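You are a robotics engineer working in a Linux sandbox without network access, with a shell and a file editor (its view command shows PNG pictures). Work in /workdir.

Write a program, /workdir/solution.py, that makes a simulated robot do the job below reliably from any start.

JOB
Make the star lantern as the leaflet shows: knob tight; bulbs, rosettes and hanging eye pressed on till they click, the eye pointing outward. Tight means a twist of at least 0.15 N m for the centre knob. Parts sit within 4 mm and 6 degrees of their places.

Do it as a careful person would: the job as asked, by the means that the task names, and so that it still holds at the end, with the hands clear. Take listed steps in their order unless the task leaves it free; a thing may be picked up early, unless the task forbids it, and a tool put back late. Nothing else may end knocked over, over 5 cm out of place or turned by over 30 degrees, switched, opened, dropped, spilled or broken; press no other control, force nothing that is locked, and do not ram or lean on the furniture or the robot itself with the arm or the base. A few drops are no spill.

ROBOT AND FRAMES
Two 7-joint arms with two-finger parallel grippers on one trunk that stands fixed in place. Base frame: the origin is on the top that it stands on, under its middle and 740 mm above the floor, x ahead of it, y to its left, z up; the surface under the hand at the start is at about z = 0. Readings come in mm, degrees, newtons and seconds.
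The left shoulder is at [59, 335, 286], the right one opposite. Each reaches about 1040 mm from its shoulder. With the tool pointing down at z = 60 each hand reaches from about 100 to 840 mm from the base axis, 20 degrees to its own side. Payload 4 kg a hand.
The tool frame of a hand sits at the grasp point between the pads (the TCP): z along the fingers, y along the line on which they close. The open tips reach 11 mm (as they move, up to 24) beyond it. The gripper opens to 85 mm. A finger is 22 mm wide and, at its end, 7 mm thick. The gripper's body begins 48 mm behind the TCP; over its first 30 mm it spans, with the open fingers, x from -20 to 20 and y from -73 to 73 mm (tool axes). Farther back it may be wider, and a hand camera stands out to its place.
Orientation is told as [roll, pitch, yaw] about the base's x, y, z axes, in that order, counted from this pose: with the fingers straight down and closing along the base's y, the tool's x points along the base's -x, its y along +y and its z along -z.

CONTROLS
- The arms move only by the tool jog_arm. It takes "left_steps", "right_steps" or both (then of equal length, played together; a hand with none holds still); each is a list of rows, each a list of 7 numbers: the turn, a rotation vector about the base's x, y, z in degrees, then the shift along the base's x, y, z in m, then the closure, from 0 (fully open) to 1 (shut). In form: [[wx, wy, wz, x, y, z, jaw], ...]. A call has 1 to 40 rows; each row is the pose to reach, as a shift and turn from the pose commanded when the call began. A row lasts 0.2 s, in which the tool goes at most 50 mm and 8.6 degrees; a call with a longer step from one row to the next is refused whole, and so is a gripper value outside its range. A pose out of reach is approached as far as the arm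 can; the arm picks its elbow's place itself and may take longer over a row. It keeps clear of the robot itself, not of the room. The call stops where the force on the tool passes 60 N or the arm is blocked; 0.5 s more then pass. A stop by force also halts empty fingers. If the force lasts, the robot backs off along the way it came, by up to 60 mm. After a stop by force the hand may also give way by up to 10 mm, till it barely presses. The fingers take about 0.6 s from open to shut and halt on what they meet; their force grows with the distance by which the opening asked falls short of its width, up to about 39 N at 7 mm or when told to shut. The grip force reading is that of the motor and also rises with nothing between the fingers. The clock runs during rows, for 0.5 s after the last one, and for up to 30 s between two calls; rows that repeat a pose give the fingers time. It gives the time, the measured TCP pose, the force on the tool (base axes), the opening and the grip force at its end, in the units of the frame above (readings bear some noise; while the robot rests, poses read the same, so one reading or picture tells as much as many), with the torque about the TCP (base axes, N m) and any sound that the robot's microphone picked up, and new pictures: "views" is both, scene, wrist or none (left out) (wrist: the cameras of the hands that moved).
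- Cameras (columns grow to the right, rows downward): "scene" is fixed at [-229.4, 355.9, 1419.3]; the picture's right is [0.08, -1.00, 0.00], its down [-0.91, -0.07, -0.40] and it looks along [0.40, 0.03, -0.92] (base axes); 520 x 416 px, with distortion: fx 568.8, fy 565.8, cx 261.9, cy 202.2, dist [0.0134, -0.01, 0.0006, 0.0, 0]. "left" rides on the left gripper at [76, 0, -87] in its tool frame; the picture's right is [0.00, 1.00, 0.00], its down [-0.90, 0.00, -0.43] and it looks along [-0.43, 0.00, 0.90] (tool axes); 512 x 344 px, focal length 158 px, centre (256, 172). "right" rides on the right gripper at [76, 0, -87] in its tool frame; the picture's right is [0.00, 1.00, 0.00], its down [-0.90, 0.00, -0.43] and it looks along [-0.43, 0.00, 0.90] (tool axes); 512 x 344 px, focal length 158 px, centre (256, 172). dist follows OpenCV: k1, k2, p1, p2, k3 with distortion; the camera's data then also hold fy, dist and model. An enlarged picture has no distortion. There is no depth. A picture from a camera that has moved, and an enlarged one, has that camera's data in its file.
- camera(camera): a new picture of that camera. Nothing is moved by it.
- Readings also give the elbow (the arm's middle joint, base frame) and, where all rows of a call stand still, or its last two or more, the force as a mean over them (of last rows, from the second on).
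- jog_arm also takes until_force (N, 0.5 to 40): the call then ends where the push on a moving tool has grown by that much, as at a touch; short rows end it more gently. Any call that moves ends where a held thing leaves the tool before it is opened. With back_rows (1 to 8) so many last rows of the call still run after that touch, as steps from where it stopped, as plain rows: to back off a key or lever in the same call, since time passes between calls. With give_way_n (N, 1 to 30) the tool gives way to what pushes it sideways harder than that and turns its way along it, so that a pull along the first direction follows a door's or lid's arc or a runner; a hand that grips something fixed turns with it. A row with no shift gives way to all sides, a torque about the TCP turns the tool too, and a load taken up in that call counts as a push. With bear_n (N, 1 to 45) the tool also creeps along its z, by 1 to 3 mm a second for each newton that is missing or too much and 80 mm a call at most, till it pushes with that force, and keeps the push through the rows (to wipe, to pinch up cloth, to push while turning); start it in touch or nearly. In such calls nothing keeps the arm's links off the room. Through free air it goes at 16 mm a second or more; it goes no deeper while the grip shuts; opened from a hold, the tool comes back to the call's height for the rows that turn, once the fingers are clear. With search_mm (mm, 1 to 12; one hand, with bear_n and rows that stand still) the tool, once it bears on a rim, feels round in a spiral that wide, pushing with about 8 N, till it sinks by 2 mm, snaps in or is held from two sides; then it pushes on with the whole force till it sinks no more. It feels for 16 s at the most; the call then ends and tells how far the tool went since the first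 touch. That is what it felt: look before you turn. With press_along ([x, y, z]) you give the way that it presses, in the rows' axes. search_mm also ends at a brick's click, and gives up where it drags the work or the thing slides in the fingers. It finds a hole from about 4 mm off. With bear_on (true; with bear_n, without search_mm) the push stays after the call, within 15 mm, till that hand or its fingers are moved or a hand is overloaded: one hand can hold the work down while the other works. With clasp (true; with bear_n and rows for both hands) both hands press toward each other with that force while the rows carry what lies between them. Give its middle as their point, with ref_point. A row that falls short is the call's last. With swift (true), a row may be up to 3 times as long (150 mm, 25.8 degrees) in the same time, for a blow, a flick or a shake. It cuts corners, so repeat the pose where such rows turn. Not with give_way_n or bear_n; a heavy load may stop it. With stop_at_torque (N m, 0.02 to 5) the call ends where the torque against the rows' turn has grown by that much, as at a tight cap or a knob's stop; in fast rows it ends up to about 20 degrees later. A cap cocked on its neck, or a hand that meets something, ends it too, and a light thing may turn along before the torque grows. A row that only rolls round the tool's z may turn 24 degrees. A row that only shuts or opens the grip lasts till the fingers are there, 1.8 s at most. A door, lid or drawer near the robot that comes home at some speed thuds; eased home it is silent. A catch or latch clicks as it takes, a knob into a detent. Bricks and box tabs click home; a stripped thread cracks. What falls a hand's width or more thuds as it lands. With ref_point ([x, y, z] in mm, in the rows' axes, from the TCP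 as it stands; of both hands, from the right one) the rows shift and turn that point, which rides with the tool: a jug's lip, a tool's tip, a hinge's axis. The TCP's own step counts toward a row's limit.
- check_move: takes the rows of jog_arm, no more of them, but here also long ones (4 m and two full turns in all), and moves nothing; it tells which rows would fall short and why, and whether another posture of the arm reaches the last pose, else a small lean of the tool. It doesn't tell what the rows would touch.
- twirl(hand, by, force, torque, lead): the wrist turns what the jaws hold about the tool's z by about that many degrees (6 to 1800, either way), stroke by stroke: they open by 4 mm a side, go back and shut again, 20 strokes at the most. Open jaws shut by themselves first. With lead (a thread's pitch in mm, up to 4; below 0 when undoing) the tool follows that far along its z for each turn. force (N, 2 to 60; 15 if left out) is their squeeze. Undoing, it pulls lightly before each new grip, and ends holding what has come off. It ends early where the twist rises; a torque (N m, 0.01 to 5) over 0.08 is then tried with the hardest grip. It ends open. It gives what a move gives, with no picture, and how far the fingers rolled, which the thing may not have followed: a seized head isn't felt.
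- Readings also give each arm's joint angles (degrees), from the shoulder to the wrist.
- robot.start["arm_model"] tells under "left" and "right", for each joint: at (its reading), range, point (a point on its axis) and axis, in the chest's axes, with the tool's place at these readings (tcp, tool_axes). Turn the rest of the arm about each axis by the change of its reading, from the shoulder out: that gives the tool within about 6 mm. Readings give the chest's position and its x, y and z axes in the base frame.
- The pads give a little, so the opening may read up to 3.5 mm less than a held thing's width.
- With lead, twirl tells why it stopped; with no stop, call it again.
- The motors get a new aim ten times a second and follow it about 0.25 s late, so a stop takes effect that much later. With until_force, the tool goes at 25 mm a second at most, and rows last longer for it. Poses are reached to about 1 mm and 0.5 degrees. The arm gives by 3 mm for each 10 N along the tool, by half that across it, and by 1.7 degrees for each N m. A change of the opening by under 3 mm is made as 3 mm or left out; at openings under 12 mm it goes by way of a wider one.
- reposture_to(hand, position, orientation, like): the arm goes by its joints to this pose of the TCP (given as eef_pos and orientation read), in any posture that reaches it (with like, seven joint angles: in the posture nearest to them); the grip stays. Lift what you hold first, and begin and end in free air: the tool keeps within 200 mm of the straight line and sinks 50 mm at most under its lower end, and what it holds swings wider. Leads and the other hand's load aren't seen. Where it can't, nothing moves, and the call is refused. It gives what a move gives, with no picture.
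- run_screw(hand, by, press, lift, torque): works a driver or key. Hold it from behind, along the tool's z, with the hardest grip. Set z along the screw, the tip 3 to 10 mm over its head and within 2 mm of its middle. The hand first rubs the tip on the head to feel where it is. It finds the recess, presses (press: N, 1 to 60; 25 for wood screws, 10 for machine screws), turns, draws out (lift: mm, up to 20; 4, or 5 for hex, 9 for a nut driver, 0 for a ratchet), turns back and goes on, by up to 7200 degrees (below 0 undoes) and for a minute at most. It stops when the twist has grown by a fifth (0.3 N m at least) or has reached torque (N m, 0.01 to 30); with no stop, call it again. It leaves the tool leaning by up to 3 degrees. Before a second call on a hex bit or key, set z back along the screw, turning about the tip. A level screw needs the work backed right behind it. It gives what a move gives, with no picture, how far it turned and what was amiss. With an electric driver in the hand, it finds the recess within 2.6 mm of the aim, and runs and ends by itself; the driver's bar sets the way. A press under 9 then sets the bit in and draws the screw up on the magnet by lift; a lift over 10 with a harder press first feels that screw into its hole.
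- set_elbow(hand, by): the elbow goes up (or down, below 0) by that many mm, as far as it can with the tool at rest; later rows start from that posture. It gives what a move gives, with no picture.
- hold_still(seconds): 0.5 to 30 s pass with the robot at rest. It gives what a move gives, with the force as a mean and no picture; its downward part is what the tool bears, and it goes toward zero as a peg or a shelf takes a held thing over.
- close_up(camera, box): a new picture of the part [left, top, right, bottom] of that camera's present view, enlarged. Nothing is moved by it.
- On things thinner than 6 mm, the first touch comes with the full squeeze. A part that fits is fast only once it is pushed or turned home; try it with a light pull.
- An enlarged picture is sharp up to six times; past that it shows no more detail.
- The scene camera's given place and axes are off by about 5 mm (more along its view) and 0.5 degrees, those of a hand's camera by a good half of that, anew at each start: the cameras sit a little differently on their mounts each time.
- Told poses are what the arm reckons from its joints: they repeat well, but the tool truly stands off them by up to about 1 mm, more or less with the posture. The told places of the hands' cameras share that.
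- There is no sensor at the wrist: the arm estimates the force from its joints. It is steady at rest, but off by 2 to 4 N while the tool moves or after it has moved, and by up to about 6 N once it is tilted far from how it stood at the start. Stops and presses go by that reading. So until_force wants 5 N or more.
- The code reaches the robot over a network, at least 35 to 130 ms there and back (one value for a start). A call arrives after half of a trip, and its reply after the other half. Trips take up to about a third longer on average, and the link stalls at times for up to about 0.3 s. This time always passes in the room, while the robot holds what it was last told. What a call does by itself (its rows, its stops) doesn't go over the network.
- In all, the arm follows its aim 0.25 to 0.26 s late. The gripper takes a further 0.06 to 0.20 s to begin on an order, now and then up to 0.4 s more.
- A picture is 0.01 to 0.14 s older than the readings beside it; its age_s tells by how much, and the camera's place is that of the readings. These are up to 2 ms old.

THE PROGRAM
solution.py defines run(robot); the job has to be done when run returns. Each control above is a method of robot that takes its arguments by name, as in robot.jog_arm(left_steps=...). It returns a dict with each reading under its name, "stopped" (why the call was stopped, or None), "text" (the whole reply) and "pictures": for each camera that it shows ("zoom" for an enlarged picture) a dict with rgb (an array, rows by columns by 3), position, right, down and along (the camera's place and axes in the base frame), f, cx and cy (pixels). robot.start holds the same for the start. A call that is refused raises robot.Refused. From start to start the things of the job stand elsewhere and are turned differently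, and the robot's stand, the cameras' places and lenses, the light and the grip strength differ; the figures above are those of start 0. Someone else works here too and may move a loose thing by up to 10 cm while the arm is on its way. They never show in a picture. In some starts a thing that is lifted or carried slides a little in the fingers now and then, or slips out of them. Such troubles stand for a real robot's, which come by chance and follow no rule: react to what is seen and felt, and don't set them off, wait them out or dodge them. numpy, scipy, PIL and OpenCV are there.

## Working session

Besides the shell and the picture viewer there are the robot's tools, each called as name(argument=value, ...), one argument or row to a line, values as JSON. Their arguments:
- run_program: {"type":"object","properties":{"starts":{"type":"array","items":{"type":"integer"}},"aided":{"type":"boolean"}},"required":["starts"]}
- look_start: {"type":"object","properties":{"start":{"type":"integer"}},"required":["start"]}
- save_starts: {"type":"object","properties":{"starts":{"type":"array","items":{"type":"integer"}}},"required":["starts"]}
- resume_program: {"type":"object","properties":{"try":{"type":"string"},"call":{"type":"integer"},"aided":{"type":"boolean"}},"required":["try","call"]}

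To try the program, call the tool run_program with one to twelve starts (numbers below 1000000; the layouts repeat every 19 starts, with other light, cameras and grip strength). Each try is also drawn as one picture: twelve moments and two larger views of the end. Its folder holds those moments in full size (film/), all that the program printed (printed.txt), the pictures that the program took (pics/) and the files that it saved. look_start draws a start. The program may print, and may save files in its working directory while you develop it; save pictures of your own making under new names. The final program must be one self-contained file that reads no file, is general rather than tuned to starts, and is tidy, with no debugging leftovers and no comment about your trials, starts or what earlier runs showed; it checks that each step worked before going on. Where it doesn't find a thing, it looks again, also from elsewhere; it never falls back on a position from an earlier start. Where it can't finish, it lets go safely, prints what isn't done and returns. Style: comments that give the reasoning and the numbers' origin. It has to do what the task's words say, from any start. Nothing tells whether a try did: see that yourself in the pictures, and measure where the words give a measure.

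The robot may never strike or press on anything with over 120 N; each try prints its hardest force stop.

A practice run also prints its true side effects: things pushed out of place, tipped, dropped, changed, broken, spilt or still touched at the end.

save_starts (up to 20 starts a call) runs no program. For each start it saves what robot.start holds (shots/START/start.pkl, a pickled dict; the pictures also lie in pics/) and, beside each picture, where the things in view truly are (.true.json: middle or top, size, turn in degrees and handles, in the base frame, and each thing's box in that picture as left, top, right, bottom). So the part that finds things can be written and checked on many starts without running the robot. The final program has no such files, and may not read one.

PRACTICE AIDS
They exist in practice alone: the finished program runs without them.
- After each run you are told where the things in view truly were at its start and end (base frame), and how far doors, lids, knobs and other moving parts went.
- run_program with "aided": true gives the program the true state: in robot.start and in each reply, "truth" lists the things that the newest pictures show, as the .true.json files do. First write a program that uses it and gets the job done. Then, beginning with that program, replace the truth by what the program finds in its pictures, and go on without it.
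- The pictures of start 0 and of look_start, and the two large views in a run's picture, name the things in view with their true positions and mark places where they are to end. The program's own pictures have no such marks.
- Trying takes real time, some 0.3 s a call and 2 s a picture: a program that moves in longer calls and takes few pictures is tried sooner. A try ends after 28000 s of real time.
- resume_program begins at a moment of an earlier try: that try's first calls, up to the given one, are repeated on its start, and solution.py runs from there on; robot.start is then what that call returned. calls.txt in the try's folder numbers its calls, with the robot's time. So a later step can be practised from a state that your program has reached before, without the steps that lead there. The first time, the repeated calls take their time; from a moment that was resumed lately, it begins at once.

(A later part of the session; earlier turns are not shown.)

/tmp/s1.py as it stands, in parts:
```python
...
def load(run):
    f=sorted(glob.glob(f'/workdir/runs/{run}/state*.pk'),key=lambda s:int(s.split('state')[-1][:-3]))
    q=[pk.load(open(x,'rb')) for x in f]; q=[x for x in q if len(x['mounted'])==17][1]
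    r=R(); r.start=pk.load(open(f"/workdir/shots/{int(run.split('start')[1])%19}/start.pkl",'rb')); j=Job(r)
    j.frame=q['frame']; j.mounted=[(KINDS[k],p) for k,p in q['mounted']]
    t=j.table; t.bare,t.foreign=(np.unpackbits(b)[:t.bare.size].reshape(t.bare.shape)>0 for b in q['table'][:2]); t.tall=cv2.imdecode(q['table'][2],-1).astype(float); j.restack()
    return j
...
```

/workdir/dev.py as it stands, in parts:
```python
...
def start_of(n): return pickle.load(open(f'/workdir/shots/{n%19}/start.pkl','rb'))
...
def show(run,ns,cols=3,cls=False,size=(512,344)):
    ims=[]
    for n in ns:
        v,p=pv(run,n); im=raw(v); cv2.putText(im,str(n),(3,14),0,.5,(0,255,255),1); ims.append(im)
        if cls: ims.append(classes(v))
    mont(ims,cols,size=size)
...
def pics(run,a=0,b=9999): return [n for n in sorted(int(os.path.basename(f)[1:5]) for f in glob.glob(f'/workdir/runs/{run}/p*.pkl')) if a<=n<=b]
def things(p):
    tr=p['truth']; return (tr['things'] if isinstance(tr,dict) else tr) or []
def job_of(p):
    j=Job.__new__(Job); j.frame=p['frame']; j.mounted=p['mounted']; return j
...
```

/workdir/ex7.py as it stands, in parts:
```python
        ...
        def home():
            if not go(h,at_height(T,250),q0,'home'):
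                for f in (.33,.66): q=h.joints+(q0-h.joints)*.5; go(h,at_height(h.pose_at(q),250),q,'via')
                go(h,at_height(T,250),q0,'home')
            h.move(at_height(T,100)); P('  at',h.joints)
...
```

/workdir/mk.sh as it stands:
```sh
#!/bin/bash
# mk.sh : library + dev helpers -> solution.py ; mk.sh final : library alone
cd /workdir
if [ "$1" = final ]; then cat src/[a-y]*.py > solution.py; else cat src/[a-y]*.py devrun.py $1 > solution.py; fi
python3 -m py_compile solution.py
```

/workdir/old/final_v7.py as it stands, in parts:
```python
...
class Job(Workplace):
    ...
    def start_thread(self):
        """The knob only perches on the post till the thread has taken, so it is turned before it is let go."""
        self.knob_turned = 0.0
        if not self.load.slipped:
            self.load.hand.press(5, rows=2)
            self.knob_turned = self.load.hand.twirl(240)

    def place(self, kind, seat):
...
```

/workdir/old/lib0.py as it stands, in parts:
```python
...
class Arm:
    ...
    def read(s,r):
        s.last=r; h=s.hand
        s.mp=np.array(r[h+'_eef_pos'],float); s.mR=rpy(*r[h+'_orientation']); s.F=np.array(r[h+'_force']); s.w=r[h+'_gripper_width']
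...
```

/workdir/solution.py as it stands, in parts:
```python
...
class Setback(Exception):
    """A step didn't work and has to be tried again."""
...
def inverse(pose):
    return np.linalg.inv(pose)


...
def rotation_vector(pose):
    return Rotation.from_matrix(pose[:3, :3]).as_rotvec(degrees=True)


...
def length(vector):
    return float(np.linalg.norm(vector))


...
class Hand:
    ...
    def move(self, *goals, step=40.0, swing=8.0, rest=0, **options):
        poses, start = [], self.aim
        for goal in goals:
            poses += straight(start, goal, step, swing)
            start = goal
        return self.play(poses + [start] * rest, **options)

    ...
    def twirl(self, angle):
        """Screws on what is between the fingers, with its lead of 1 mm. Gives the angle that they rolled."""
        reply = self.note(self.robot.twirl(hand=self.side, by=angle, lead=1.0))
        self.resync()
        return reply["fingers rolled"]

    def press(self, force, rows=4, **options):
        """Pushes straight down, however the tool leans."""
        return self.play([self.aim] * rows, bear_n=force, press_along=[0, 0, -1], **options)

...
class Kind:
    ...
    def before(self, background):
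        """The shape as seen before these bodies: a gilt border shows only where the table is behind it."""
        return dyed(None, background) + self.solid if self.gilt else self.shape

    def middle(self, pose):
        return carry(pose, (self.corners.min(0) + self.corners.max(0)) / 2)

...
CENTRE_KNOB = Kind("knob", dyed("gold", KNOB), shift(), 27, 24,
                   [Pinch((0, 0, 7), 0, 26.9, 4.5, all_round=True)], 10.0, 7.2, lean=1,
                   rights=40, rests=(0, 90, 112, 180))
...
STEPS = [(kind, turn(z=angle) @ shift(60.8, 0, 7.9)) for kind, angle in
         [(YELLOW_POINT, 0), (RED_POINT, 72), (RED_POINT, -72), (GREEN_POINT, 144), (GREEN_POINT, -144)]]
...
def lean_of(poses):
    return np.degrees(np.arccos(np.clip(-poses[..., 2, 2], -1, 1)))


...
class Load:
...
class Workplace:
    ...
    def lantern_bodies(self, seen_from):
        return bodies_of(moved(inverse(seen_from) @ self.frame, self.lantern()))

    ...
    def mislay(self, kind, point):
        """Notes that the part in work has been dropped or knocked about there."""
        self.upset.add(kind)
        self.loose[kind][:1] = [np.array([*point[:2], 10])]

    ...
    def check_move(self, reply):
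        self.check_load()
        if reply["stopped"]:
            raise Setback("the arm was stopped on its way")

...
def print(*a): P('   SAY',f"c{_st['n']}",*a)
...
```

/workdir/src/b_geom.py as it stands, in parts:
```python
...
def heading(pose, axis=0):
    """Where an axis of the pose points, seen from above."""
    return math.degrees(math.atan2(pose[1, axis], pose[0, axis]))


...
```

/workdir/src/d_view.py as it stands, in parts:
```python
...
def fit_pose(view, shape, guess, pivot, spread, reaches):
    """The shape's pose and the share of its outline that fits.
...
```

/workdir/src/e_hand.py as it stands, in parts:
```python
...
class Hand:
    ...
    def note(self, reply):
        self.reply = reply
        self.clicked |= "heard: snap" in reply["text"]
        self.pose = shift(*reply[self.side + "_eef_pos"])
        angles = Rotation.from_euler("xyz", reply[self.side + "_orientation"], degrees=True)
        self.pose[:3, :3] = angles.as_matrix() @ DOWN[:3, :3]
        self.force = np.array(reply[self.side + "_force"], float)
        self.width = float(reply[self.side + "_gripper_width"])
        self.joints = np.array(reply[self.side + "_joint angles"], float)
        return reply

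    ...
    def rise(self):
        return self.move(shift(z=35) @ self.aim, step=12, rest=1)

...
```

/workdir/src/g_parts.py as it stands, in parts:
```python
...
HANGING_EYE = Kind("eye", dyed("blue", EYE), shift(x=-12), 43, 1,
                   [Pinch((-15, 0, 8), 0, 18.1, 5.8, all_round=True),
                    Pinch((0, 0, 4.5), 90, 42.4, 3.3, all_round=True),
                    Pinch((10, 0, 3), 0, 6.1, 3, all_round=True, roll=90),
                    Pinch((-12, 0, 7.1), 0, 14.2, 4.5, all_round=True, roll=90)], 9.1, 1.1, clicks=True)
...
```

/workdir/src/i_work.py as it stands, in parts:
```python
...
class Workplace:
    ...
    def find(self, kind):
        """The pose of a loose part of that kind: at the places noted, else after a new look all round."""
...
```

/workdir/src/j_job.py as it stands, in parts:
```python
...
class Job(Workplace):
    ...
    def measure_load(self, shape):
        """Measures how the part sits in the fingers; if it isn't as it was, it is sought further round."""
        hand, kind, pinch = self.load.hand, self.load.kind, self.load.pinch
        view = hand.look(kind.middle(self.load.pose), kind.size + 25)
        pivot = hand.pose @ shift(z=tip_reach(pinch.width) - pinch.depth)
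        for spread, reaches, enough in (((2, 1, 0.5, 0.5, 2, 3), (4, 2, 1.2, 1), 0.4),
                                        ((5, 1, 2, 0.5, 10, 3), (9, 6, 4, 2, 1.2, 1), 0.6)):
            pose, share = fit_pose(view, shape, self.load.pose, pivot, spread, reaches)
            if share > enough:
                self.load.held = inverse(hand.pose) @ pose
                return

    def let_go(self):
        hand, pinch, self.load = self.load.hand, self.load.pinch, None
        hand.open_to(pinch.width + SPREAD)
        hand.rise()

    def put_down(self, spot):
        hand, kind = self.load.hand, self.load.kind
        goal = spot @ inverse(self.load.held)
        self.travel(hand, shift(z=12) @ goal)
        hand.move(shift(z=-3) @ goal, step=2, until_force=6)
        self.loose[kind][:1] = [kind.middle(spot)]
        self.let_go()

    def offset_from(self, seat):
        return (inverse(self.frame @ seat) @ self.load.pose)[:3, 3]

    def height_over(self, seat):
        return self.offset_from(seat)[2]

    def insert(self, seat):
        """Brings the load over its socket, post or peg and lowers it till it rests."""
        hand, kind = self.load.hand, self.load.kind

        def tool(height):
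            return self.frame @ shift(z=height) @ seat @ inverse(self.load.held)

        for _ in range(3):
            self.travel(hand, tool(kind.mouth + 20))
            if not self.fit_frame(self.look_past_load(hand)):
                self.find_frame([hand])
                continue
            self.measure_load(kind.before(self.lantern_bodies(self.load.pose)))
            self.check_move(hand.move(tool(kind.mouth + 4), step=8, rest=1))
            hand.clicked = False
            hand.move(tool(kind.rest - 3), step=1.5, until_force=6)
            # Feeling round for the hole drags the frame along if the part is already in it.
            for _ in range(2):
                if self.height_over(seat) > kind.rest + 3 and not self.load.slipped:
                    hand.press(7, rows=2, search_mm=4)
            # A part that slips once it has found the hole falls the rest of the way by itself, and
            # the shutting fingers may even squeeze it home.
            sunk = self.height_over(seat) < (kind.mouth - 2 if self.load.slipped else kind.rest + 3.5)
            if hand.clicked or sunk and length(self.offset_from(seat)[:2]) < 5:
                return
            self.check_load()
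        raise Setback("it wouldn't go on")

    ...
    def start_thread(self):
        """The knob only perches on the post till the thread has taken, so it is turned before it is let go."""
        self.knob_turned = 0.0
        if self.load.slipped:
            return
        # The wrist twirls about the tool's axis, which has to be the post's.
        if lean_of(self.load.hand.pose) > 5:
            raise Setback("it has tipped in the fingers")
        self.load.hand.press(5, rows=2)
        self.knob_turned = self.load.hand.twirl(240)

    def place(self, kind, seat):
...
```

```bash
cd /workdir && sed -n 1,135p src/d_view.py; grep -n "def fit_pose" -B62 -A12 src/d_view.py | sed -n 1,90p
```

```text
# ---------------------------------------------------------------------------------------------
# Pictures
# ---------------------------------------------------------------------------------------------

# In the plane (log red/green, log blue/green) each colour lies on a ray from the origin; shade
# leaves it in place and gloss moves it inward. Each entry is the ray's range of angles and the
# least and the greatest distance, once the table's blue has been balanced to TABLE_TINT.
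TINTS = {
    "red": (-20, 12, 0.16, 9),
    "pink": (10, 50, 0.2, 9),
    "purple": (50, 95, 0.3, 9),
    "blue": (95, 152, 0.33, 9),
    "glossy blue": (95, 126, 0.17, 9),
    "table": (115, 192, 0.0, 0.42),
    "green": (197, 235, 0.12, 9),
    "wood": (250, 320, 0.14, 9),
    "gold": (250, 289, 0.3, 9),
    "yellow": (262, 286, 0.45, 9),
}
# The gold of the knob is also seen in the wood and in the yellow point.
LOOKALIKES = {"gold": ("wood", "yellow")}
TABLE_TINT = np.array([0.835, 1.0, 1.145])


class View:
    """A picture with its camera. `eye` is the camera's pose (x right, y down, z along)."""

    def __init__(self, picture, mount, gains, hidden=()):
        self.told = np.eye(4)
        axes = np.array([picture["right"], picture["down"], picture["along"]], float).T
        self.told[:3, :3] = Rotation.from_matrix(axes).as_matrix()
        self.told[:3, 3] = picture["position"]
        self.eye = self.told @ mount
        self.inward = inverse(self.eye)
        self.f = float(picture["f"])
        # The told centre counts from the picture's corner, array indices from a pixel's middle.
        self.centre = np.array([picture["cx"], picture["cy"]], float) - 0.5
        self.rgb = cv2.GaussianBlur(picture["rgb"].astype(np.float32), (0, 0), 0.7) * np.float32(gains)
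        self.size = self.rgb.shape[:2]
        self.masks = colour_masks(self.rgb)
        self.blind = self.silhouette(hidden)

    def to_pixels(self, in_camera):
        return self.centre + self.f * in_camera[..., :2] / np.maximum(in_camera[..., 2:], 1.0)

    def project(self, points):
        return self.to_pixels(carry(self.inward, points))

    def at_height(self, pixels, z):
        """The points at height z that these pixels show."""
        flat = (np.asarray(pixels, float) - self.centre) / self.f
        rays = np.concatenate([flat, np.ones_like(flat[..., :1])], -1) @ self.eye[:3, :3].T
        return self.eye[:3, 3] + rays * (z - self.eye[2, 3]) / np.minimum(rays[..., 2:], -1e-3)

    def paint(self, canvas, points, value):
        """Fills the outline of the convex body with these corners."""
        points = in_front(self.inward, points)
        if len(points):
            fill_hull(canvas, self.project(points), value)

    def silhouette(self, bodies):
        canvas = np.zeros(self.size, np.uint8)
        for corners in bodies:
            self.paint(canvas, corners, 1)
        return canvas

    def scale(self, point):
        """Pixels for a millimetre at that point."""
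        return self.f / max(carry(self.inward, point)[2], 15.0)

    def overlook(self, shape, colours):
        """Lets the shape count as bare table, except where something of these colours lies before it."""
        middle = self.at_height(np.array(self.size[::-1]) / 2, 0)
        scale = self.scale(middle)

        def covered_by(wanted):
            canvas = np.zeros(self.size, np.uint8)
            for own, corners in shape:
                self.paint(canvas, corners, int(wanted(own)))
            return cv2.dilate(canvas, brush(3 * scale)) > 0

        covered, thing = covered_by(bool), np.zeros(self.size, np.uint8)
        for colour in colours:
            found, radius = self.masks[colour] & ~covered_by(colour.__eq__), 1
            if colour == "gold":
                # The knob mirrors other colours, so all that is strange round a patch of gold counts.
                evidence, radius = self.evidence(shape, colour, 27, middle), 6.5
                core = cv2.GaussianBlur(evidence, (0, 0), 4 * scale) > 0.55
                found = (evidence > 0.25) & (cv2.dilate(core.astype(np.uint8), brush(14 * scale)) > 0)
                found = cv2.morphologyEx(found.astype(np.uint8), cv2.MORPH_CLOSE, brush(2 * scale))
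            # Opening drops pale fringes along edges or, from the gold, the points' borders and handles.
            kept = cv2.morphologyEx(found.astype(np.uint8), cv2.MORPH_OPEN, brush(radius * scale))
            self.masks[colour][covered] = kept[covered]
            thing |= kept
        # Closing takes in gilt and gloss.
        thing = cv2.morphologyEx(thing, cv2.MORPH_CLOSE, brush(9 * scale))[covered] > 0
        self.masks["solid"][covered], self.masks["table"][covered] = thing, ~thing

    def evidence(self, background, colour, width, point):
        """How each pixel speaks for (1) or against (-1) a thing of that colour and width near the point.

        What looks as the background should speaks against it, unless it has the same colour. On the
        lantern any other colour counts half, since glossy things mirror it. Shadows don't count.
        """
        masks, scale, value = colour_masks(self.rgb), self.scale(point), self.rgb.max(-1)
        names, canvas = ["table", *dict(background)], np.zeros(self.size, np.uint8)
        for own, corners in background:
            self.paint(canvas, corners, names.index(own))
        explained, alike = np.zeros((2, *self.size), bool)
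        for number, name in enumerate(names):
            due = cv2.dilate((canvas == number).astype(np.uint8), brush(2 * scale)) > 0
            if name == "table" and masks[name].any():
                due &= value > 0.7 * np.median(value[masks[name]])
            if (name, colour) == ("yellow", "gold"):
                # The point's plate is evenly lit, the knob is streaked.
                streaked = cv2.dilate(value, brush(4 * scale)) > 1.25 * cv2.erode(value, brush(4 * scale))
                due &= cv2.erode(streaked.astype(np.uint8), brush(5 * scale)) == 0
            explained |= due & masks[name]
            alike |= due & (name in (colour, *LOOKALIKES.get(colour, ())))

        def small(mask):
            """A patch much wider than the thing is a leaflet, or gloss."""
            closed = cv2.morphologyEx(mask.astype(np.uint8), cv2.MORPH_CLOSE, brush(2 * scale))
            core = cv2.distanceTransform(closed, cv2.DIST_L2, 5) > (width / 2 + 6) * scale
            return mask & (cv2.distanceTransform((~core).astype(np.uint8), cv2.DIST_L2, 5) > (width / 2 + 9) * scale)

        weights = np.select([(self.blind > 0) | (masks[colour] & alike), small(masks[colour] & ~alike), explained,
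                             small(masks["solid"] & ~explained) & (canvas > 0)], [0, 1, -1, 0.5], 0)
        return cv2.GaussianBlur(weights.astype(np.float32), (0, 0), 0.8 * scale)


def brush(radius):
    return cv2.getStructuringElement(cv2.MORPH_ELLIPSE, (2 * round(radius) + 1,) * 2)


237-    for colour in set(colours):
238-        inside[colours == colour] = sample(view.masks[colour].astype(np.float32), lines[colours == colour])
239-    drop = ndimage.correlate1d(inside, np.array([1, 1, 1, 0, -1, -1, -1]) / 3.0, axis=1, mode="nearest")
240-    drop[sample(view.blind.astype(np.float32), lines) > 0] = 0
241-    score = np.where(np.abs(steps) <= reach, drop - 0.25 * np.abs(steps) / reach, -1)
242-    rows, best = np.arange(len(pixels)), score.argmax(1)
243-    # The mask's border depends on its thresholds; the steepest change of colour near it doesn't.
244-    fine = np.arange(-3.0, 3.01, 0.5)
245-    lines = pixels[:, None] + (steps[best, None] + fine)[..., None] * normals[:, None]
246-    profile = sample(view.rgb, lines)
247-    slope = np.linalg.norm(profile[:, 4:] - profile[:, :-4], axis=2) / np.sqrt(
248-        profile[:, 2:-2].sum(2) + 20)
249-    weight = np.maximum(slope - 0.75 * slope.max(1, keepdims=True), 0) + 1e-9
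250-    offsets = steps[best] + (weight * fine[2:-2]).sum(1) / weight.sum(1)
251-    return np.where(drop[rows, best] > 0.6, offsets, np.nan)
252-
253-
254-def fit_outlines(views, shape, placing, spread, reaches):
255-    """Finds the numbers x for which the shape's outline lies best on the pictures' edges.
256-
257-    placing(x) lists the shape's pose in each camera; x = 0 is the first guess and `spread` says
258-    how far off each number may be. Edges are sought within each of `reaches` (mm) in turn.
259-    Also gives the share of the outline that then lies on an edge.
260-    """
261-    spread = np.asarray(spread, float)
262-    x = np.zeros(len(spread))
263-    share = 0.0
264-    for reach in reaches:
265-        matches, total = [], 0
266-        for view, in_camera in zip(views, placing(x)):
267-            points, normals, colours = outline(view, shape, in_camera, 3.0)
268-            total += len(points)
269-            if len(points) == 0:
270-                matches.append((points, normals, np.zeros(0), np.zeros(0)))
271-                continue
272-            seen = carry(in_camera, points)
273-            pixels, scale = view.to_pixels(seen), view.f / np.median(seen[:, 2])
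274-            window = int(np.clip(reach * scale, 3, 70))
275-            offsets = find_edges(view, pixels, normals, colours, window)
276-            found = np.isfinite(offsets)
277-            goal = ((pixels * normals).sum(1) + offsets)[found]
278-            matches.append((points[found], normals[found], goal, np.full(found.sum(), max(window / 5, 0.8))))
279-        slack = np.concatenate([match[3] for match in matches])
280-        if len(slack) < 12:
281-            return x, 0.0
282-
283-        def misfit(trial):
284-            return np.concatenate([
285-                (view.to_pixels(carry(in_camera, points)) * normals).sum(1) - goal
286-                for view, in_camera, (points, normals, goal, _) in zip(views, placing(trial), matches)])
287-
288-        for _ in range(4):
289-            error = misfit(x)
290-            slopes = np.stack([(misfit(x + step) - error) / 0.01 for step in np.eye(len(x)) * 0.01], 1)
291-            # Neighbouring points err together, so each counts as if it were 3 pixels unsure.
292-            weight = 1 / (1 + (error / slack) ** 2) ** 2 / 3.0 ** 2
293-            normal = slopes.T @ (slopes * weight[:, None]) + np.diag(spread ** -2)
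294-            x = x - np.linalg.solve(normal, slopes.T @ (weight * error) + x / spread ** 2)
295-        share = float((np.abs(misfit(x)) < 4 * slack).sum()) / total
296-    return x, share
297-
298-
299:def fit_pose(view, shape, guess, pivot, spread, reaches):
300-    """The shape's pose and the share of its outline that fits.
301-
302-    `spread` is for shifts along and turns about the axes of the pose `pivot`.
303-    """
304-    before, after = view.inward @ pivot, inverse(pivot) @ guess
305-    x, share = fit_outlines([view], shape, lambda x: [before @ nudge(x) @ after], spread, reaches)
306-    return pivot @ nudge(x) @ after, share
307-
308-
309-def match(view, shape, guesses, radius):
310-    """The guess whose silhouette best covers its colours when slid by up to `radius` mm.
311-
```

```bash
cd /workdir && python3 - <<'E'
def sub(f,a,b):
    s=open(f).read(); assert s.count(a)==1,(f,a,s.count(a)); open(f,'w').write(s.replace(a,b))
J='src/j_job.py'
sub(J,'''            if share > enough:
                self.load.held''','''            # Past twice the widest spread, the fit has taken a mirrored colour's border for the part's edge.
            if share > enough and length(rotation_vector(pose @ inverse(self.load.pose))) < 20:
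                self.load.held''')
sub(J,'''        if self.load.slipped:
            return
        # The wrist twirls about the tool's axis, which has to be the post's.
        if lean_of(self.load.hand.pose) > 5:
            raise Setback("it has tipped in the fingers")
        self.load.hand.press(5, rows=2)
        self.knob_turned = self.load.hand.twirl(240)
''','''        if not self.load.slipped:
            self.load.hand.press(5, rows=2)
            self.knob_turned = self.load.hand.twirl(240)
''')
sub(J,'''            self.check_move(hand.move(tool(kind.mouth + 4), step=8, rest=1))
''','''            # The wrist will twirl the knob about the tool's axis, which has to be the post's.
            if kind is CENTRE_KNOB and lean_of(tool(0)) > 5:
                raise Setback("it has tipped in the fingers")
            self.check_move(hand.move(tool(kind.mouth + 4), step=8, rest=1))
''')
E
W=200 ./seg 030_start168 17 | tail -12
./p <<'E'
import types
for r,n in (('030_start170',690),('030_start170',754),('029_start160',535),('029_start166',645),('030_start170',684),('021_start100',258)):
    v,p=pv(r,n); j=job_of(p); kind,held=p['load']
    h=types.SimpleNamespace(pose=p['T'],look=lambda *a:v,width=0)
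    j.load=Load(h,kind,kind.pinches[0],0,held.copy())
    j.measure_load(kind.before(j.lantern_bodies(j.load.pose)) if n!=684 and n!=258 else kind.solid)
    d=inverse(held)@j.load.held; print(r,n,kind.name,d[:3,3],rotation_vector(d), 'lean',round(lean_of(j.frame@STEPS[11][1]@inverse(j.load.held)),1))
E
./mk.sh final; awk 'length>120' solution.py | wc -l; python3 -m pyflakes solution.py 2>&1 | head; python3 - <<'E'
import re
s=open('/workdir/solution.py').read()
print([s[:m.start()].count('\n')+1 for m in re.finditer(r'\n\n\n\n',s)], len(s.splitlines()))
E
diff old/final_v7.py solution.py
```

```text
== 17 eye c1328 t1950 frame [394.9 -42.5] -1.3
 short: right hand would fall short: row 30, 31 (row 30: joint 7 at its end (1 is at the shoulder); short by 0.0 mm and 43.0 degrees; another posture of the arm reaches the last pose)
 p1335 fit_frame True 0.88 [-1.1 0. 0.1 0. 0. 0.3] 
 p1336 locate [575.1 -45.7] 0.74 [573.4 -45.7]
 short: right hand would fall short: row 21, 22, 23, 24, 31 (row 21: joint 7 at its end (1 is at the shoulder); short by 1.0 mm and 27.0 degrees; another posture of the arm reaches the last pose)
 p1345 ANYWAY 1.36 [573.4 -45.7 7.1] [573.6 -45.9 16.8] tilt 0 head -1 low 9.5
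X is_at True [ 0.6 -0.4 1.9] tilt 0 head 0
 short: right hand would fall short: row 27 (row 27: joint 7 at its end (1 is at the shoulder); short by 0.0 mm and 56.0 degrees; another posture of the arm reaches the last pose)
 p1350 fit_frame True 0.95 [ 0.4 -0.1 0.4 0. -0. -0.2] 
 c1352 t2004 jog_a {'until_force': 6} F [0.6, -1.3, -0.1] Mz 0.0 w 0.0 21.7 row 17 (right hand): touch's li 
 c1353 t2005 jog_a {'bear_n': 20} F [-7.7, -6.8, 20.4] Mz 0.03 w 0.0 21.1 ['heard: snap']
END 18 c1358 t2016 frame [394.1 -42.5] -1.2 cpu 126 elbow 333.8
030_start170 690 knob [ 0. -0.  0.] [0. 0. 0.] lean 0.2
030_start170 754 knob [0. 0. 0.] [ 0. -0.  0.] lean 0.3
029_start160 535 knob [0. 0. 0.] [ 0. -0. -0.] lean 0.1
029_start166 645 knob [0. 0. 0.] [-0.  0.  0.] lean 0.4
030_start170 684 knob [ 0.23 -0.04  0.32] [ 0.02  0.07 -0.05] lean 0.4
021_start100 258 red point [ 0. -0. -0.] [ 0. -0. -0.] lean 0.5
0
python3.13: No module named pyflakes
[] 2057
220d219
< 
573d571
< 
980a979,984
>     def is_at(self, pose, due):
>         """Whether it is at that pose, as far as the measure of a fallen part tells: within 4 mm and 15 degrees."""
>         off = inverse(due) @ pose
>         return (length(self.middle(pose) - self.middle(due)) < 4 and off[2, 2] > math.cos(math.radians(15))
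>                 and (self.turns > 1 or abs(heading(off)) < 4))
> 
1709a1714,1715
>         # Whether that part, as it lies now, has been tried on its seat and found not to be on it.
>         self.unseated = False
1748c1754,1755
<             if share > enough:
---
>             # Past twice the widest spread, the fit has taken a mirrored colour's border for the part's edge.
>             if share > enough and length(rotation_vector(pose @ inverse(self.load.pose))) < 20:
1783a1791,1793
>             # The wrist will twirl the knob about the tool's axis, which has to be the post's.
>             if kind is CENTRE_KNOB and lean_of(tool(0)) > 5:
>                 raise Setback("it has tipped in the fingers")
1791,1793c1801,1804
<             # A part that slips once it has found the hole falls the rest of the way by itself.
<             if (self.height_over(seat) < (kind.mouth - 2 if self.load.slipped else kind.rest + 3.5)
<                     and length(self.offset_from(seat)[:2]) < 5):
---
>             # A part that slips once it has found the hole falls the rest of the way by itself, and
>             # the shutting fingers may even squeeze it home.
>             sunk = self.height_over(seat) < (kind.mouth - 2 if self.load.slipped else kind.rest + 3.5)
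>             if hand.clicked or sunk and length(self.offset_from(seat)[:2]) < 5:
1815a1827,1830
>             # A push fit that has dropped on to its seat may be fast there, and would lift the frame along.
>             if kind.clicks and not self.unseated and kind.is_at(pose, self.frame @ seat):
>                 self.placed = seat
>                 return
1823a1839
>             self.unseated = False
1848,1851c1864,1869
<     def grip_centre(self, width):
<         """Shuts a hand on the post or the knob. Gives the hand, its pose, and whether it holds such a thing."""
<         # The finger tips stay 3.5 mm over the flower, and the knob sinks between them as it turns.
<         hand, tool = self.come_over(np.array([tool_at((0, 0, 33.5 + tip_reach(width)), yaw)
---
>     def grip_centre(self, width, tips=33.5):
>         """Shuts a hand on what is in the frame's middle. Gives the hand, its pose, and whether it is that wide.
> 
>         Unless another height is given, the finger tips stay 3.5 mm over the flower.
>         """
>         hand, tool = self.come_over(np.array([tool_at((0, 0, tips + tip_reach(width)), yaw)
1883d1900
<         hand.clicked = False
1893a1911,1933
>     def straighten_flower(self):
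>         """Turns the flower back if it has been knocked round, which a tight knob would no longer allow."""
>         kind, width = CENTRE_FLOWER, CENTRE_FLOWER.pinches[0].width
>         for _ in range(3):
>             hand = self.go_over(self.frame[:3, 3], 200, self.hands)
>             if not self.fit_frame(hand.look()):
>                 self.find_frame(self.hands)
>                 continue
>             due = self.frame @ dict(self.mounted)[kind]
>             view = hand.look(kind.middle(due), kind.size + 25)
>             # Its petals are 36 degrees apart, and a fit finds them from 2 degrees off.
>             pose, share = max((fit_pose(view, kind.shape, due @ turn(z=yaw), due, (3, 3, 1, 1, 1, 4), (5, 3, 1.5, 1))
>                                for yaw in range(0, 36, 3)), key=lambda fit: fit[1])
>             error = wrap(heading(inverse(due) @ pose) * kind.turns) / kind.turns
>             if share < 0.6 or abs(error) < 2:
>                 return
>             # Its boss is wider than the knob; the finger tips stay 3 mm over the petals.
>             hand, tool, holds = self.grip_centre(width, tips=23.7)
>             if holds:
>                 hand.move(tool @ turn(z=error), swing=2, rest=1)
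>             hand.open_to(width + SPREAD)
>             hand.rise()
> 
1951a1992,1993
>             if self.knob_turned < 0.7 * THREAD:
>                 self.straighten_flower()
1957c1999
<         self.placed = None
---
>         self.placed, self.unseated = None, not there
1964a2007
>             hand.clicked = False
```

```bash
cd /workdir && W=200 ./seg 030_start168 17 | grep -v short: | head -16; W=200 ./seg 030_start168 16 | grep -v short: | tail -6; echo; for s in 167 168 169; do echo $s $(grep -c "heard: snap" runs/030_start$s/log.txt) $(grep -c "heard: pop" runs/030_start$s/log.txt); done; grep -l "heard: pop" runs/0[23]*/log.txt; W=200 ./seg 030_start167 17 | grep -v short: | head -18
```

```text
== 17 eye c1261 t1858 frame [399. -42.7] -0.8
 p1267 locate [ 251.3 -453.6] 0.86 [ 248.8 -456.1]
 p1267 measure_lying 0.96 [-0.5 0.5 0. -0. 0. 6.8] 
 plan 2.59 right RELAY0 [ 470.4 -326. ] | lean 35 str 0.32 intr 0.00 | lean 35 str 0.01 intr 0.00
 p1286 measure_lying 1.00 [ 0.7 -0.2 0. -0. 0. 0.1] 
 p1291 measure_load 1.00 [-0.8 0.5 -0. -0. -1.3 0.1] 
 c1296 t1906 jog_a {'until_force': 6} F [1.1, -1.4, -0.5] Mz 0.13 w 18.1 30.6 row 8 (right hand): touch 
 p1304 locate [ 459.9 -319.9] 0.96 [ 461.4 -320.3]
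 p1304 measure_lying 0.99 [ 0.2 -0. 0. 0. 0. -0.3] 
 plan 0.15 right direct | lean 0 str 0.02 intr 0.00 | lean 0 str 0.10 intr 0.00
 p1308 measure_lying 1.00 [-0.6 0.3 0. 0. 0. 0. ] 
 p1313 measure_load 1.00 [-0.4 -0.3 -0.1 0. -1.1 0.2] true [-0.8 0.6 1.1]
 p1320 fit_frame True 0.95 [-4.2 0.2 0.3 -0.1 0.1 -0.6] true [-0.9 1. -0.1]
 p1321 measure_load 0.80 [-1.1 -0.1 -0.1 0. -0. 0.2] true [ 0.1 1. -0.1]
 c1323 t1942 jog_a {'until_force': 6} [-0.4 0.3 1.7] F [1.6, -1.8, 0.0] Mz 0.12 w 18.1 30.7 row 11 (right hand): touch's li 
 c1324 t1944 jog_a {'bear_n': 14} [0. 0.7 1.2] F [-4.9, -5.0, 14.6] Mz 0.06 w 18.1 30.5 
 p1249 measure_load 0.79 [ 0.1 -0.4 0.1 0. 0.8 -0.2] true [ 1.1 -0.7 -0.5]
 p1254 fit_frame True 0.97 [ 1. -2.7 0.6 -0. 0.1 0.3] true [ 0. -1.3 -0.2]
 p1255 measure_load 0.85 [-0.3 0.3 -0.1 0. -0.9 -0.2] true [ 0. -1.3 -0.2]
 c1257 t1848 jog_a {'until_force': 6} [0.5 0.2 8.3] F [0.0, 2.5, -1.5] Mz 0.35 w 35.1 30.5 row 8 (left hand): touch 
 c1258 t1853 jog_a {'bear_n': 7, 'search_mm': 4} [-3.4 -0.3 0.4] F [1.4, 2.5, 0.1] Mz 0.35 w 34.9 31.0 row 2 (left hand): it sank and bears again, or is held from two sides; the commanded pose is now 
 c1259 t1855 jog_a {'bear_n': 14} [-3.2 0. -0.9] F [-0.7, 3.9, 12.9] Mz 0.26 w 34.9 31.2 ['heard: snap']

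167 11 0
168 12 1
169 11 0
runs/026_start135/log.txt
runs/027_start151/log.txt
runs/027_start156/log.txt
runs/030_start168/log.txt
runs/030_start170/log.txt
runs/030_start171/log.txt
== 17 eye c1786 t2635 frame [417. -47.6] -2.6
 p1795 locate [ 519.2 -436.8] 0.88 [ 510.1 -436.6]
 p1795 measure_lying 0.99 [-0.1 -0.6 0. -0. -0. 5.7] 
 plan 0.46 right direct | lean 0 str 0.14 intr 0.00 | lean 0 str 0.10 intr 0.10
 p1799 measure_lying 0.94 [ 0.6 -0.5 0. -0. -0. -0.1] 
 p1804 measure_load 0.84 [-0.1 0.2 -0. -0. -0.3 0. ] 
 p1812 fit_frame True 0.97 [-4.7 2.4 -0.1 0.1 0.1 -0.1] 
 p1813 measure_load 0.57 [-0.1 0.3 -0. -0. 0.5 -0.4] 
 c1815 t2688 jog_a {'until_force': 6} [-0.8 0.2 7.9] F [0.0, -0.3, 0.6] Mz 0.06 w 17.6 44.2 row 8 (right hand): touch 
 c1816 t2694 jog_a {'bear_n': 7, 'search_mm': 4} [-0.9 -0.2 2.8] F [0.5, 0.6, -0.3] Mz 0.08 w 17.6 44.2 row 2 (right hand): it sank and bears again, or is held from two sides; the commanded pose is no
 c1817 t2695 jog_a {'bear_n': 14} [-0.9 -0.1 2.7] F [-5.0, -2.4, 14.1] Mz 0.07 w 17.6 43.6 
 c1818 t2697 jog_a {'bear_n': 19} [-0.9 -0.1 2.6] F [-7.0, -3.5, 19.4] Mz 0.07 w 17.6 43.7 
 c1819 t2698 jog_a {'bear_n': 24} [-0.9 -0.1 2.4] F [-8.8, -4.5, 24.0] Mz 0.06 w 17.6 44.0 
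 c1820 t2699 jog_a {'bear_n': 29} [-0.8 0. 2. ] F [-11.0, -5.7, 28.9] Mz 0.06 w 17.6 43.4 
X inject eye clicked False
 SAY c1822 eye: injected loss
== 17 eye c1822 t2702 frame [412.3 -45. ] -2.7
 p1829 fit_frame True 0.85 [-1.3 0.2 -0. -0. 0. -0.2] 
```

```bash
cd /workdir && grep -h -B4 -A2 "heard: pop" runs/030_start168/log.txt runs/026_start135/log.txt runs/027_start151/log.txt runs/027_start156/log.txt | grep -v short: | sed 's/the commanded pose is now the measured one//' | cut -c1-260; echo; grep -n "X inject eye" -B5 runs/030_start168/log.txt | cut -c1-250; echo; for s in 030_start168 026_start135 027_start151 027_start156; do grep -h "heard: pop" runs/$s/log.txt | grep -o "\[[^]]*heard[^]]*\]"; done; cat runs/028_start100*/printed.txt | head -20
```

```text
   c1324 t1944 jog_a {'bear_n': 14} [0.  0.7 1.2] F [-4.9, -5.0, 14.6] Mz 0.06 w 18.1 30.5  
   c1325 t1945 jog_a {'bear_n': 19} [ 1.1  0.9 -1.6] F [-4.5, -3.5, 17.6] Mz 0.03 w 18.1 30.7  
   c1326 t1946 jog_a {'bear_n': 24} [ 1.   0.9 -1.9] F [-7.4, -4.2, 22.9] Mz -0.06 w 18.1 30.6  ['heard: snap']
X inject eye clicked True
   c1327 t1948 jog_a {}  F [-2.0, -2.0, -1.6] Mz 0.1 w 26.7 0.2  ['heard: pop']
   SAY c1328 eye: injected loss
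== 17 eye c1328 t1950 frame [394.9 -42.5] -1.3
--
   c1823 t2731 jog_a {'bear_n': 14} [ 0.2 -0.4  1.1] F [-3.0, 3.6, 13.9] Mz 0.03 w 18.2 30.9  
   c1824 t2732 jog_a {'bear_n': 19} [ 0.2 -0.5  1. ] F [-4.4, 5.1, 18.6] Mz 0.03 w 18.2 30.7  
   c1825 t2734 jog_a {'bear_n': 24} [ 1.1 -0.4 -2.4] F [-5.7, 5.1, 21.0] Mz 0.04 w 18.2 30.9  
   c1826 t2735 jog_a {'bear_n': 29} [ 1.  -0.4 -2.7] F [-8.1, 7.6, 28.7] Mz 0.06 w 18.2 30.8  ['heard: snap']
   c1827 t2737 jog_a {}  F [-1.8, 0.3, -0.4] Mz -0.04 w 26.7 0.1  ['heard: pop']
   RESULT eye ok 141
--
   c516 t895 jog_a {'bear_n': 14} [ 0.2 -0.4  1.3] F [-3.1, 1.7, 14.6] Mz 0.14 w 18.0 24.5  
   c517 t897 jog_a {'bear_n': 19} [ 0.5 -0.5  0.3] F [-3.3, 0.8, 17.2] Mz 0.16 w 18.0 23.5  
   c518 t898 jog_a {'bear_n': 24} [ 1.2 -0.4 -2.1] F [-6.2, 1.9, 24.1] Mz 0.15 w 18.0 23.5  
   c519 t900 jog_a {'bear_n': 29} [ 1.2 -0.4 -2.4] F [-8.5, 2.4, 30.1] Mz 0.14 w 18.0 23.8  ['heard: snap']
   c520 t902 jog_a {}  F [0.9, -0.1, -0.3] Mz 0.0 w 27.2 0.1  ['heard: pop']
   RESULT ok 4
END 1 c521 t903 frame [392.6 260.8] 0.5 cpu 93 elbow 455.1
--
   c456 t782 jog_a {'until_force': 6} [ 0.2 -0.3  1.6] F [-1.4, -1.3, 1.0] Mz -0.01 w 17.9 28.8 row 10 (left hand): touch 
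   c457 t783 jog_a {'bear_n': 14} [ 0.1 -0.4  1.1] F [-6.5, 2.9, 15.0] Mz 0.0 w 17.9 29.1  
   c458 t785 jog_a {'bear_n': 19} [ 0.8 -0.5 -1.4] F [-6.3, 3.9, 17.4] Mz 0.02 w 17.9 28.8  
   c459 t786 jog_a {'bear_n': 24} [ 1.3 -0.5 -2.9] F [-8.7, 6.0, 22.7] Mz 0.02 w 17.9 28.3  ['heard: snap']
   c460 t788 jog_a {}  F [-1.5, -1.1, -0.2] Mz -0.05 w 27.4 0.0  ['heard: pop']
   RESULT ok 4
END 1 c461 t789 frame [391.6 -26.3] -0.1 cpu 80 elbow 430.9

621-   p1321 measure_load 0.80 [-1.1 -0.1 -0.1  0.  -0.   0.2]  true [ 0.1  1.  -0.1]
622-   c1323 t1942 jog_a {'until_force': 6} [-0.4  0.3  1.7] F [1.6, -1.8, 0.0] Mz 0.12 w 18.1 30.7 row 11 (right hand): touch's li 
623-   c1324 t1944 jog_a {'bear_n': 14} [0.  0.7 1.2] F [-4.9, -5.0, 14.6] Mz 0.06 w 18.1 30.5  
624-   c1325 t1945 jog_a {'bear_n': 19} [ 1.1  0.9 -1.6] F [-4.5, -3.5, 17.6] Mz 0.03 w 18.1 30.7  
625-   c1326 t1946 jog_a {'bear_n': 24} [ 1.   0.9 -1.9] F [-7.4, -4.2, 22.9] Mz -0.06 w 18.1 30.6  ['heard: snap']
626:X inject eye clicked True

['heard: pop']
['heard: pop']
['heard: pop']
['heard: pop']
bulb: it slipped in the fingers
red point: it has been moved
bulb: the arm couldn't reach
rosette: the arm couldn't reach
rosette: it slipped in the fingers
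green point: it has been moved
bulb: it has been moved
flower: it isn't on its seat
knob: it isn't on its seat
```

```bash
cd /workdir && grep -oh "heard: [^']*'\(, 'heard: [^']*'\)*" runs/0[23]*/log.txt | sort | uniq -c; python3 - <<'E'
import glob,re
n=0
for f in sorted(glob.glob('runs/0[23][0-9]_start*/log.txt')):
    t=open(f).read(); i=t.find('== 17 eye')
    if i<0: continue
    n+=1; t=t[i:]
    if "'bear_n': 20}" in t: print(f[5:-8],[ (m[0],'snap' in m[1]) for m in re.findall(r"\{'bear_n': (\d+)\}(.*)",t)])
print(n)
E
./p <<'E'
for r,a,b in (('030_start168',1335,1351),('030_start169',1345,1372),('030_start167',1829,1846)):
    for n in pics(r,a,b):
        v,p=pv(r,n); j=job_of(p); kind=HANGING_EYE; due=j.frame@STEPS[17][1]
        if v.f<170: continue
        pose,share=fit_pose(v,kind.before(j.lantern_bodies(due)),due,due,(1,1,2,2,2,3),(4,2,1.2,1)); off=inverse(due)@pose
        print(r,n,round(share,2),off[:3,3],rotation_vector(off),[(round(t['yaw']+90-heading(j.frame),1),round(t['centre'][2],1)) for t in things(p) if 'eye' in t['name']])
show('030_start167',[1813]+pics('030_start167',1829,1850)[:5],3)
E
```

```text
      6 heard: pop'
    547 heard: snap'
     14 heard: thud'
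      1 heard: thud, thud'
030_start167 [('14', False), ('19', False), ('24', False), ('29', False), ('14', False), ('19', False), ('24', False), ('29', False), ('20', False), ('28', False), ('36', True)]
030_start168 [('14', False), ('19', False), ('24', True), ('20', True)]
030_start169 [('20', True)]
40
030_start168 1336 1.0 [ 0.52 -0.07  1.78] [ 0.23 -0.59 -0.16] []
030_start168 1340 0.93 [ 0.46 -0.11  2.03] [-0.32 -0.13 -0.51] []
030_start168 1345 0.97 [ 0.89 -0.28  1.49] [ 0.42 -0.14 -0.2 ] []
030_start169 1351 1.0 [ 0.49 -0.2   2.14] [ 0.04 -1.14 -0.2 ] []
030_start169 1355 1.0 [ 0.5  -0.05  1.1 ] [ 0.26 -0.28 -0.21] []
030_start169 1360 0.94 [ 0.36 -0.11  1.08] [-0.38 -0.25 -0.17] []
030_start167 1830 0.35 [-1.11  0.1   0.44] [ 0.   -0.77  0.33] []
030_start167 1834 0.67 [ 0.26 -0.    1.19] [-0.28  0.09  1.19] []
030_start167 1839 0.22 [0.06 0.29 1.64] [-0.17 -0.12  0.13] []
```

View /workdir/v/t.png

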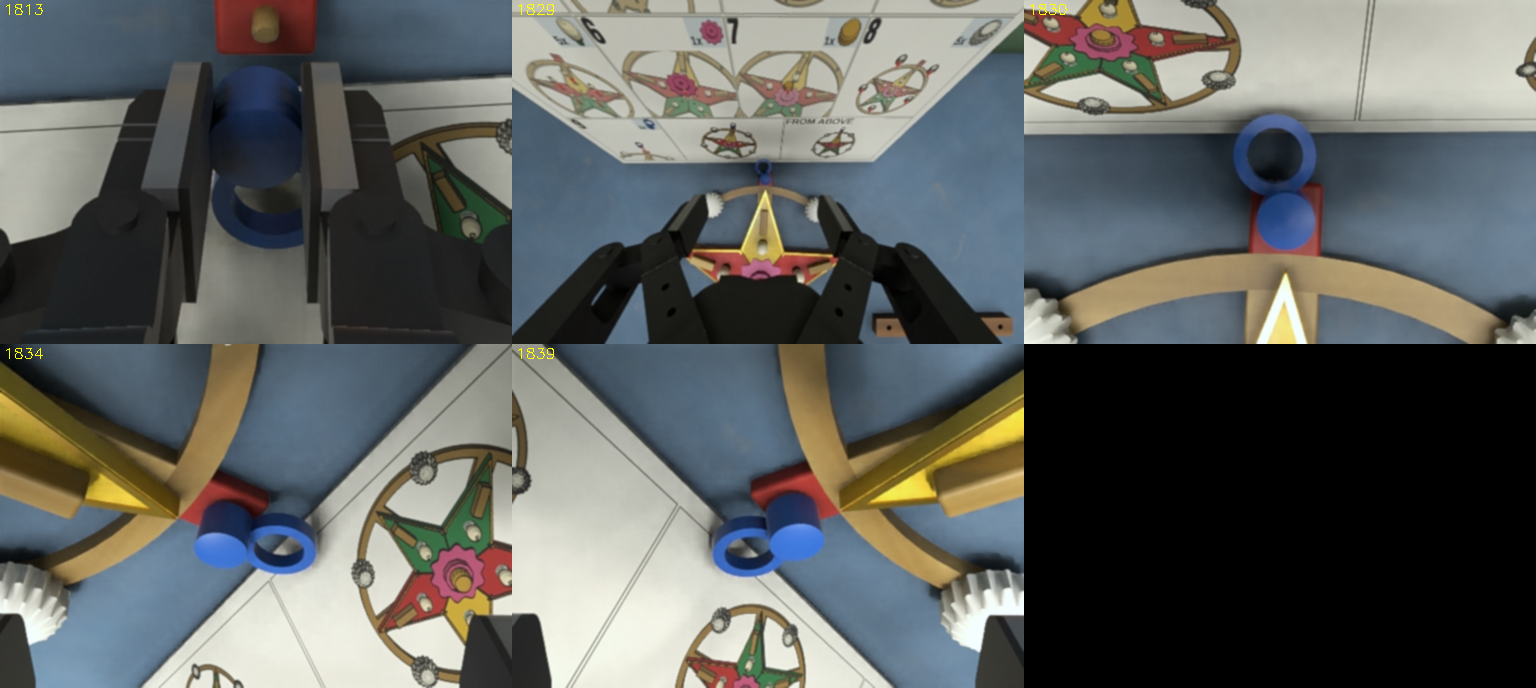

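```bash
cd /workdir && python3 - <<'E'
def sub(f,a,b):
    s=open(f).read(); assert s.count(a)==1,(f,a,s.count(a)); open(f,'w').write(s.replace(a,b))
J='src/j_job.py'
sub('src/e_hand.py','''        self.clicked |= "heard: snap" in reply["text"]
''','''        # A push fit snaps as it takes, and pops if it springs off again.
        sounds = reply["text"].partition("heard: ")[2].partition("\\n")[0]
        if "snap" in sounds or "pop" in sounds:
            self.clicked = sounds.rfind("snap") > sounds.rfind("pop")
''')
sub(J,'''                self.let_go()
                self.placed = seat
                return
''','''                self.let_go()
                # A loose eye can swing round on its peg, so it is measured again before it is pressed home.
                if kind is HANGING_EYE and not plan.hand.clicked:
                    self.mislay(kind, kind.middle(self.frame @ seat))
                    continue
                self.placed = seat
                return
''')
sub(J,'''        hand.rise()
        if there and not hand.clicked:
            print(''','''        took = hand.clicked
        hand.rise()
        if took and not hand.clicked:
            raise Setback("it has sprung off again")
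        if there and not took:
            print(''')
E
sed -n '/def place/,/no grip suits/p;/def press_on_top/,/return there/p;/def mount/,/self.restack/p' src/j_job.py
./p <<'E'
h=Hand(types.SimpleNamespace(start=start_of(0)),'left'); r=dict(start_of(0))
for t in ('a\nheard: snap\nb','nothing pop','x\nheard: thud','heard: pop\nstops','heard: snap, pop','heard: pop, snap','heard: thud, thud\npop'):
    r['text']=t; h.note(r); print(repr(t),h.clicked)
E
./mk.sh final; awk 'length>120' solution.py | wc -l; cp solution.py old/final_v9.py; mkdir -p old/src_v9; cp src/*.py old/src_v9/; grep -n "dev only\|_st\[" solution.py | head -2
```

```text
    def place(self, kind, seat):
        """Finds a part and sets it on its seat, by way of free spots if it lies awkwardly."""
        for _ in range(8):
            pose = self.find(kind)
            # A push fit that has dropped on to its seat may be fast there, and would lift the frame along.
            if kind.clicks and not self.unseated and kind.is_at(pose, self.frame @ seat):
                self.placed = seat
                return
            if self.lies_free(kind, pose):
                plan = choose_plan(self.table, self.hands, kind, pose, levelled(self.frame), seat)
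            else:
                plan = rescue_plan(self.table, self.hands, kind, pose)
            seat = inverse(levelled(self.frame)) @ plan.goal if plan.direct else seat
            if self.make_room(kind, plan):
                continue
            self.take(kind, plan)
            self.unseated = False
            if plan.direct:
                self.insert(seat)
                if kind.clicks:
                    self.press_home(seat)
                if kind is CENTRE_KNOB:
                    self.start_thread()
                self.let_go()
                # A loose eye can swing round on its peg, so it is measured again before it is pressed home.
                if kind is HANGING_EYE and not plan.hand.clicked:
                    self.mislay(kind, kind.middle(self.frame @ seat))
                    continue
                self.placed = seat
                return
            self.put_down(plan.goal)
        raise Setback("no grip suits it")
    def press_on_top(self, kind, seat):
        """Presses with the shut finger tips, for a part that hasn't clicked yet. False if it isn't there."""
        top = [0, 0, kind.corners[:, 2].max()]
        hand, tool = self.come_over(np.array([seat @ tool_at(top, yaw, lean) @ shift(z=-tip_reach(0))
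                                              for lean in (0, 20, -20) for yaw in range(0, 360, 30)]), 0.01)
        touched = hand.move(shift(z=-5) @ tool, step=1.5, until_force=6)["stopped"]
        there = touched and hand.pose[2, 3] < tool[2, 3] + kind.rest + 3.5
        for force in (20, 28, 36, 44):
            if there and not hand.clicked:
                hand.press(force)
        took = hand.clicked
        hand.rise()
        if took and not hand.clicked:
            raise Setback("it has sprung off again")
        if there and not took:
            print(f"{kind.name}: pressed on with 44 N, but no click was heard")
        return there
    def mount(self, kind, seat):
        if self.placed is None:
            self.place(kind, seat)
        seat, hand = self.placed, min(self.hands, key=lambda hand: hand.parked)
        if kind is CENTRE_KNOB:
            if self.knob_turned < 0.7 * THREAD:
                self.straighten_flower()
            there = self.screw_tight(kind)
        elif kind.clicks:
            there = hand.clicked or self.press_on_top(kind, seat)
        else:
            there = self.lies_on_seat(hand, kind, seat)
        self.placed, self.unseated = None, not there
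        if not there:
            self.mislay(kind, kind.middle(self.frame @ seat))
            raise Setback("it isn't on its seat")
        self.mounted.append((kind, seat))
        del self.loose[kind][:1]
        for hand in self.hands:
            hand.shunned.clear()
            hand.clicked = False
        self.restack()
'a\nheard: snap\nb' True
'nothing pop' True
'x\nheard: thud' True
'heard: pop\nstops' False
'heard: snap, pop' False
'heard: pop, snap' True
'heard: thud, thud\npop' True
0
```

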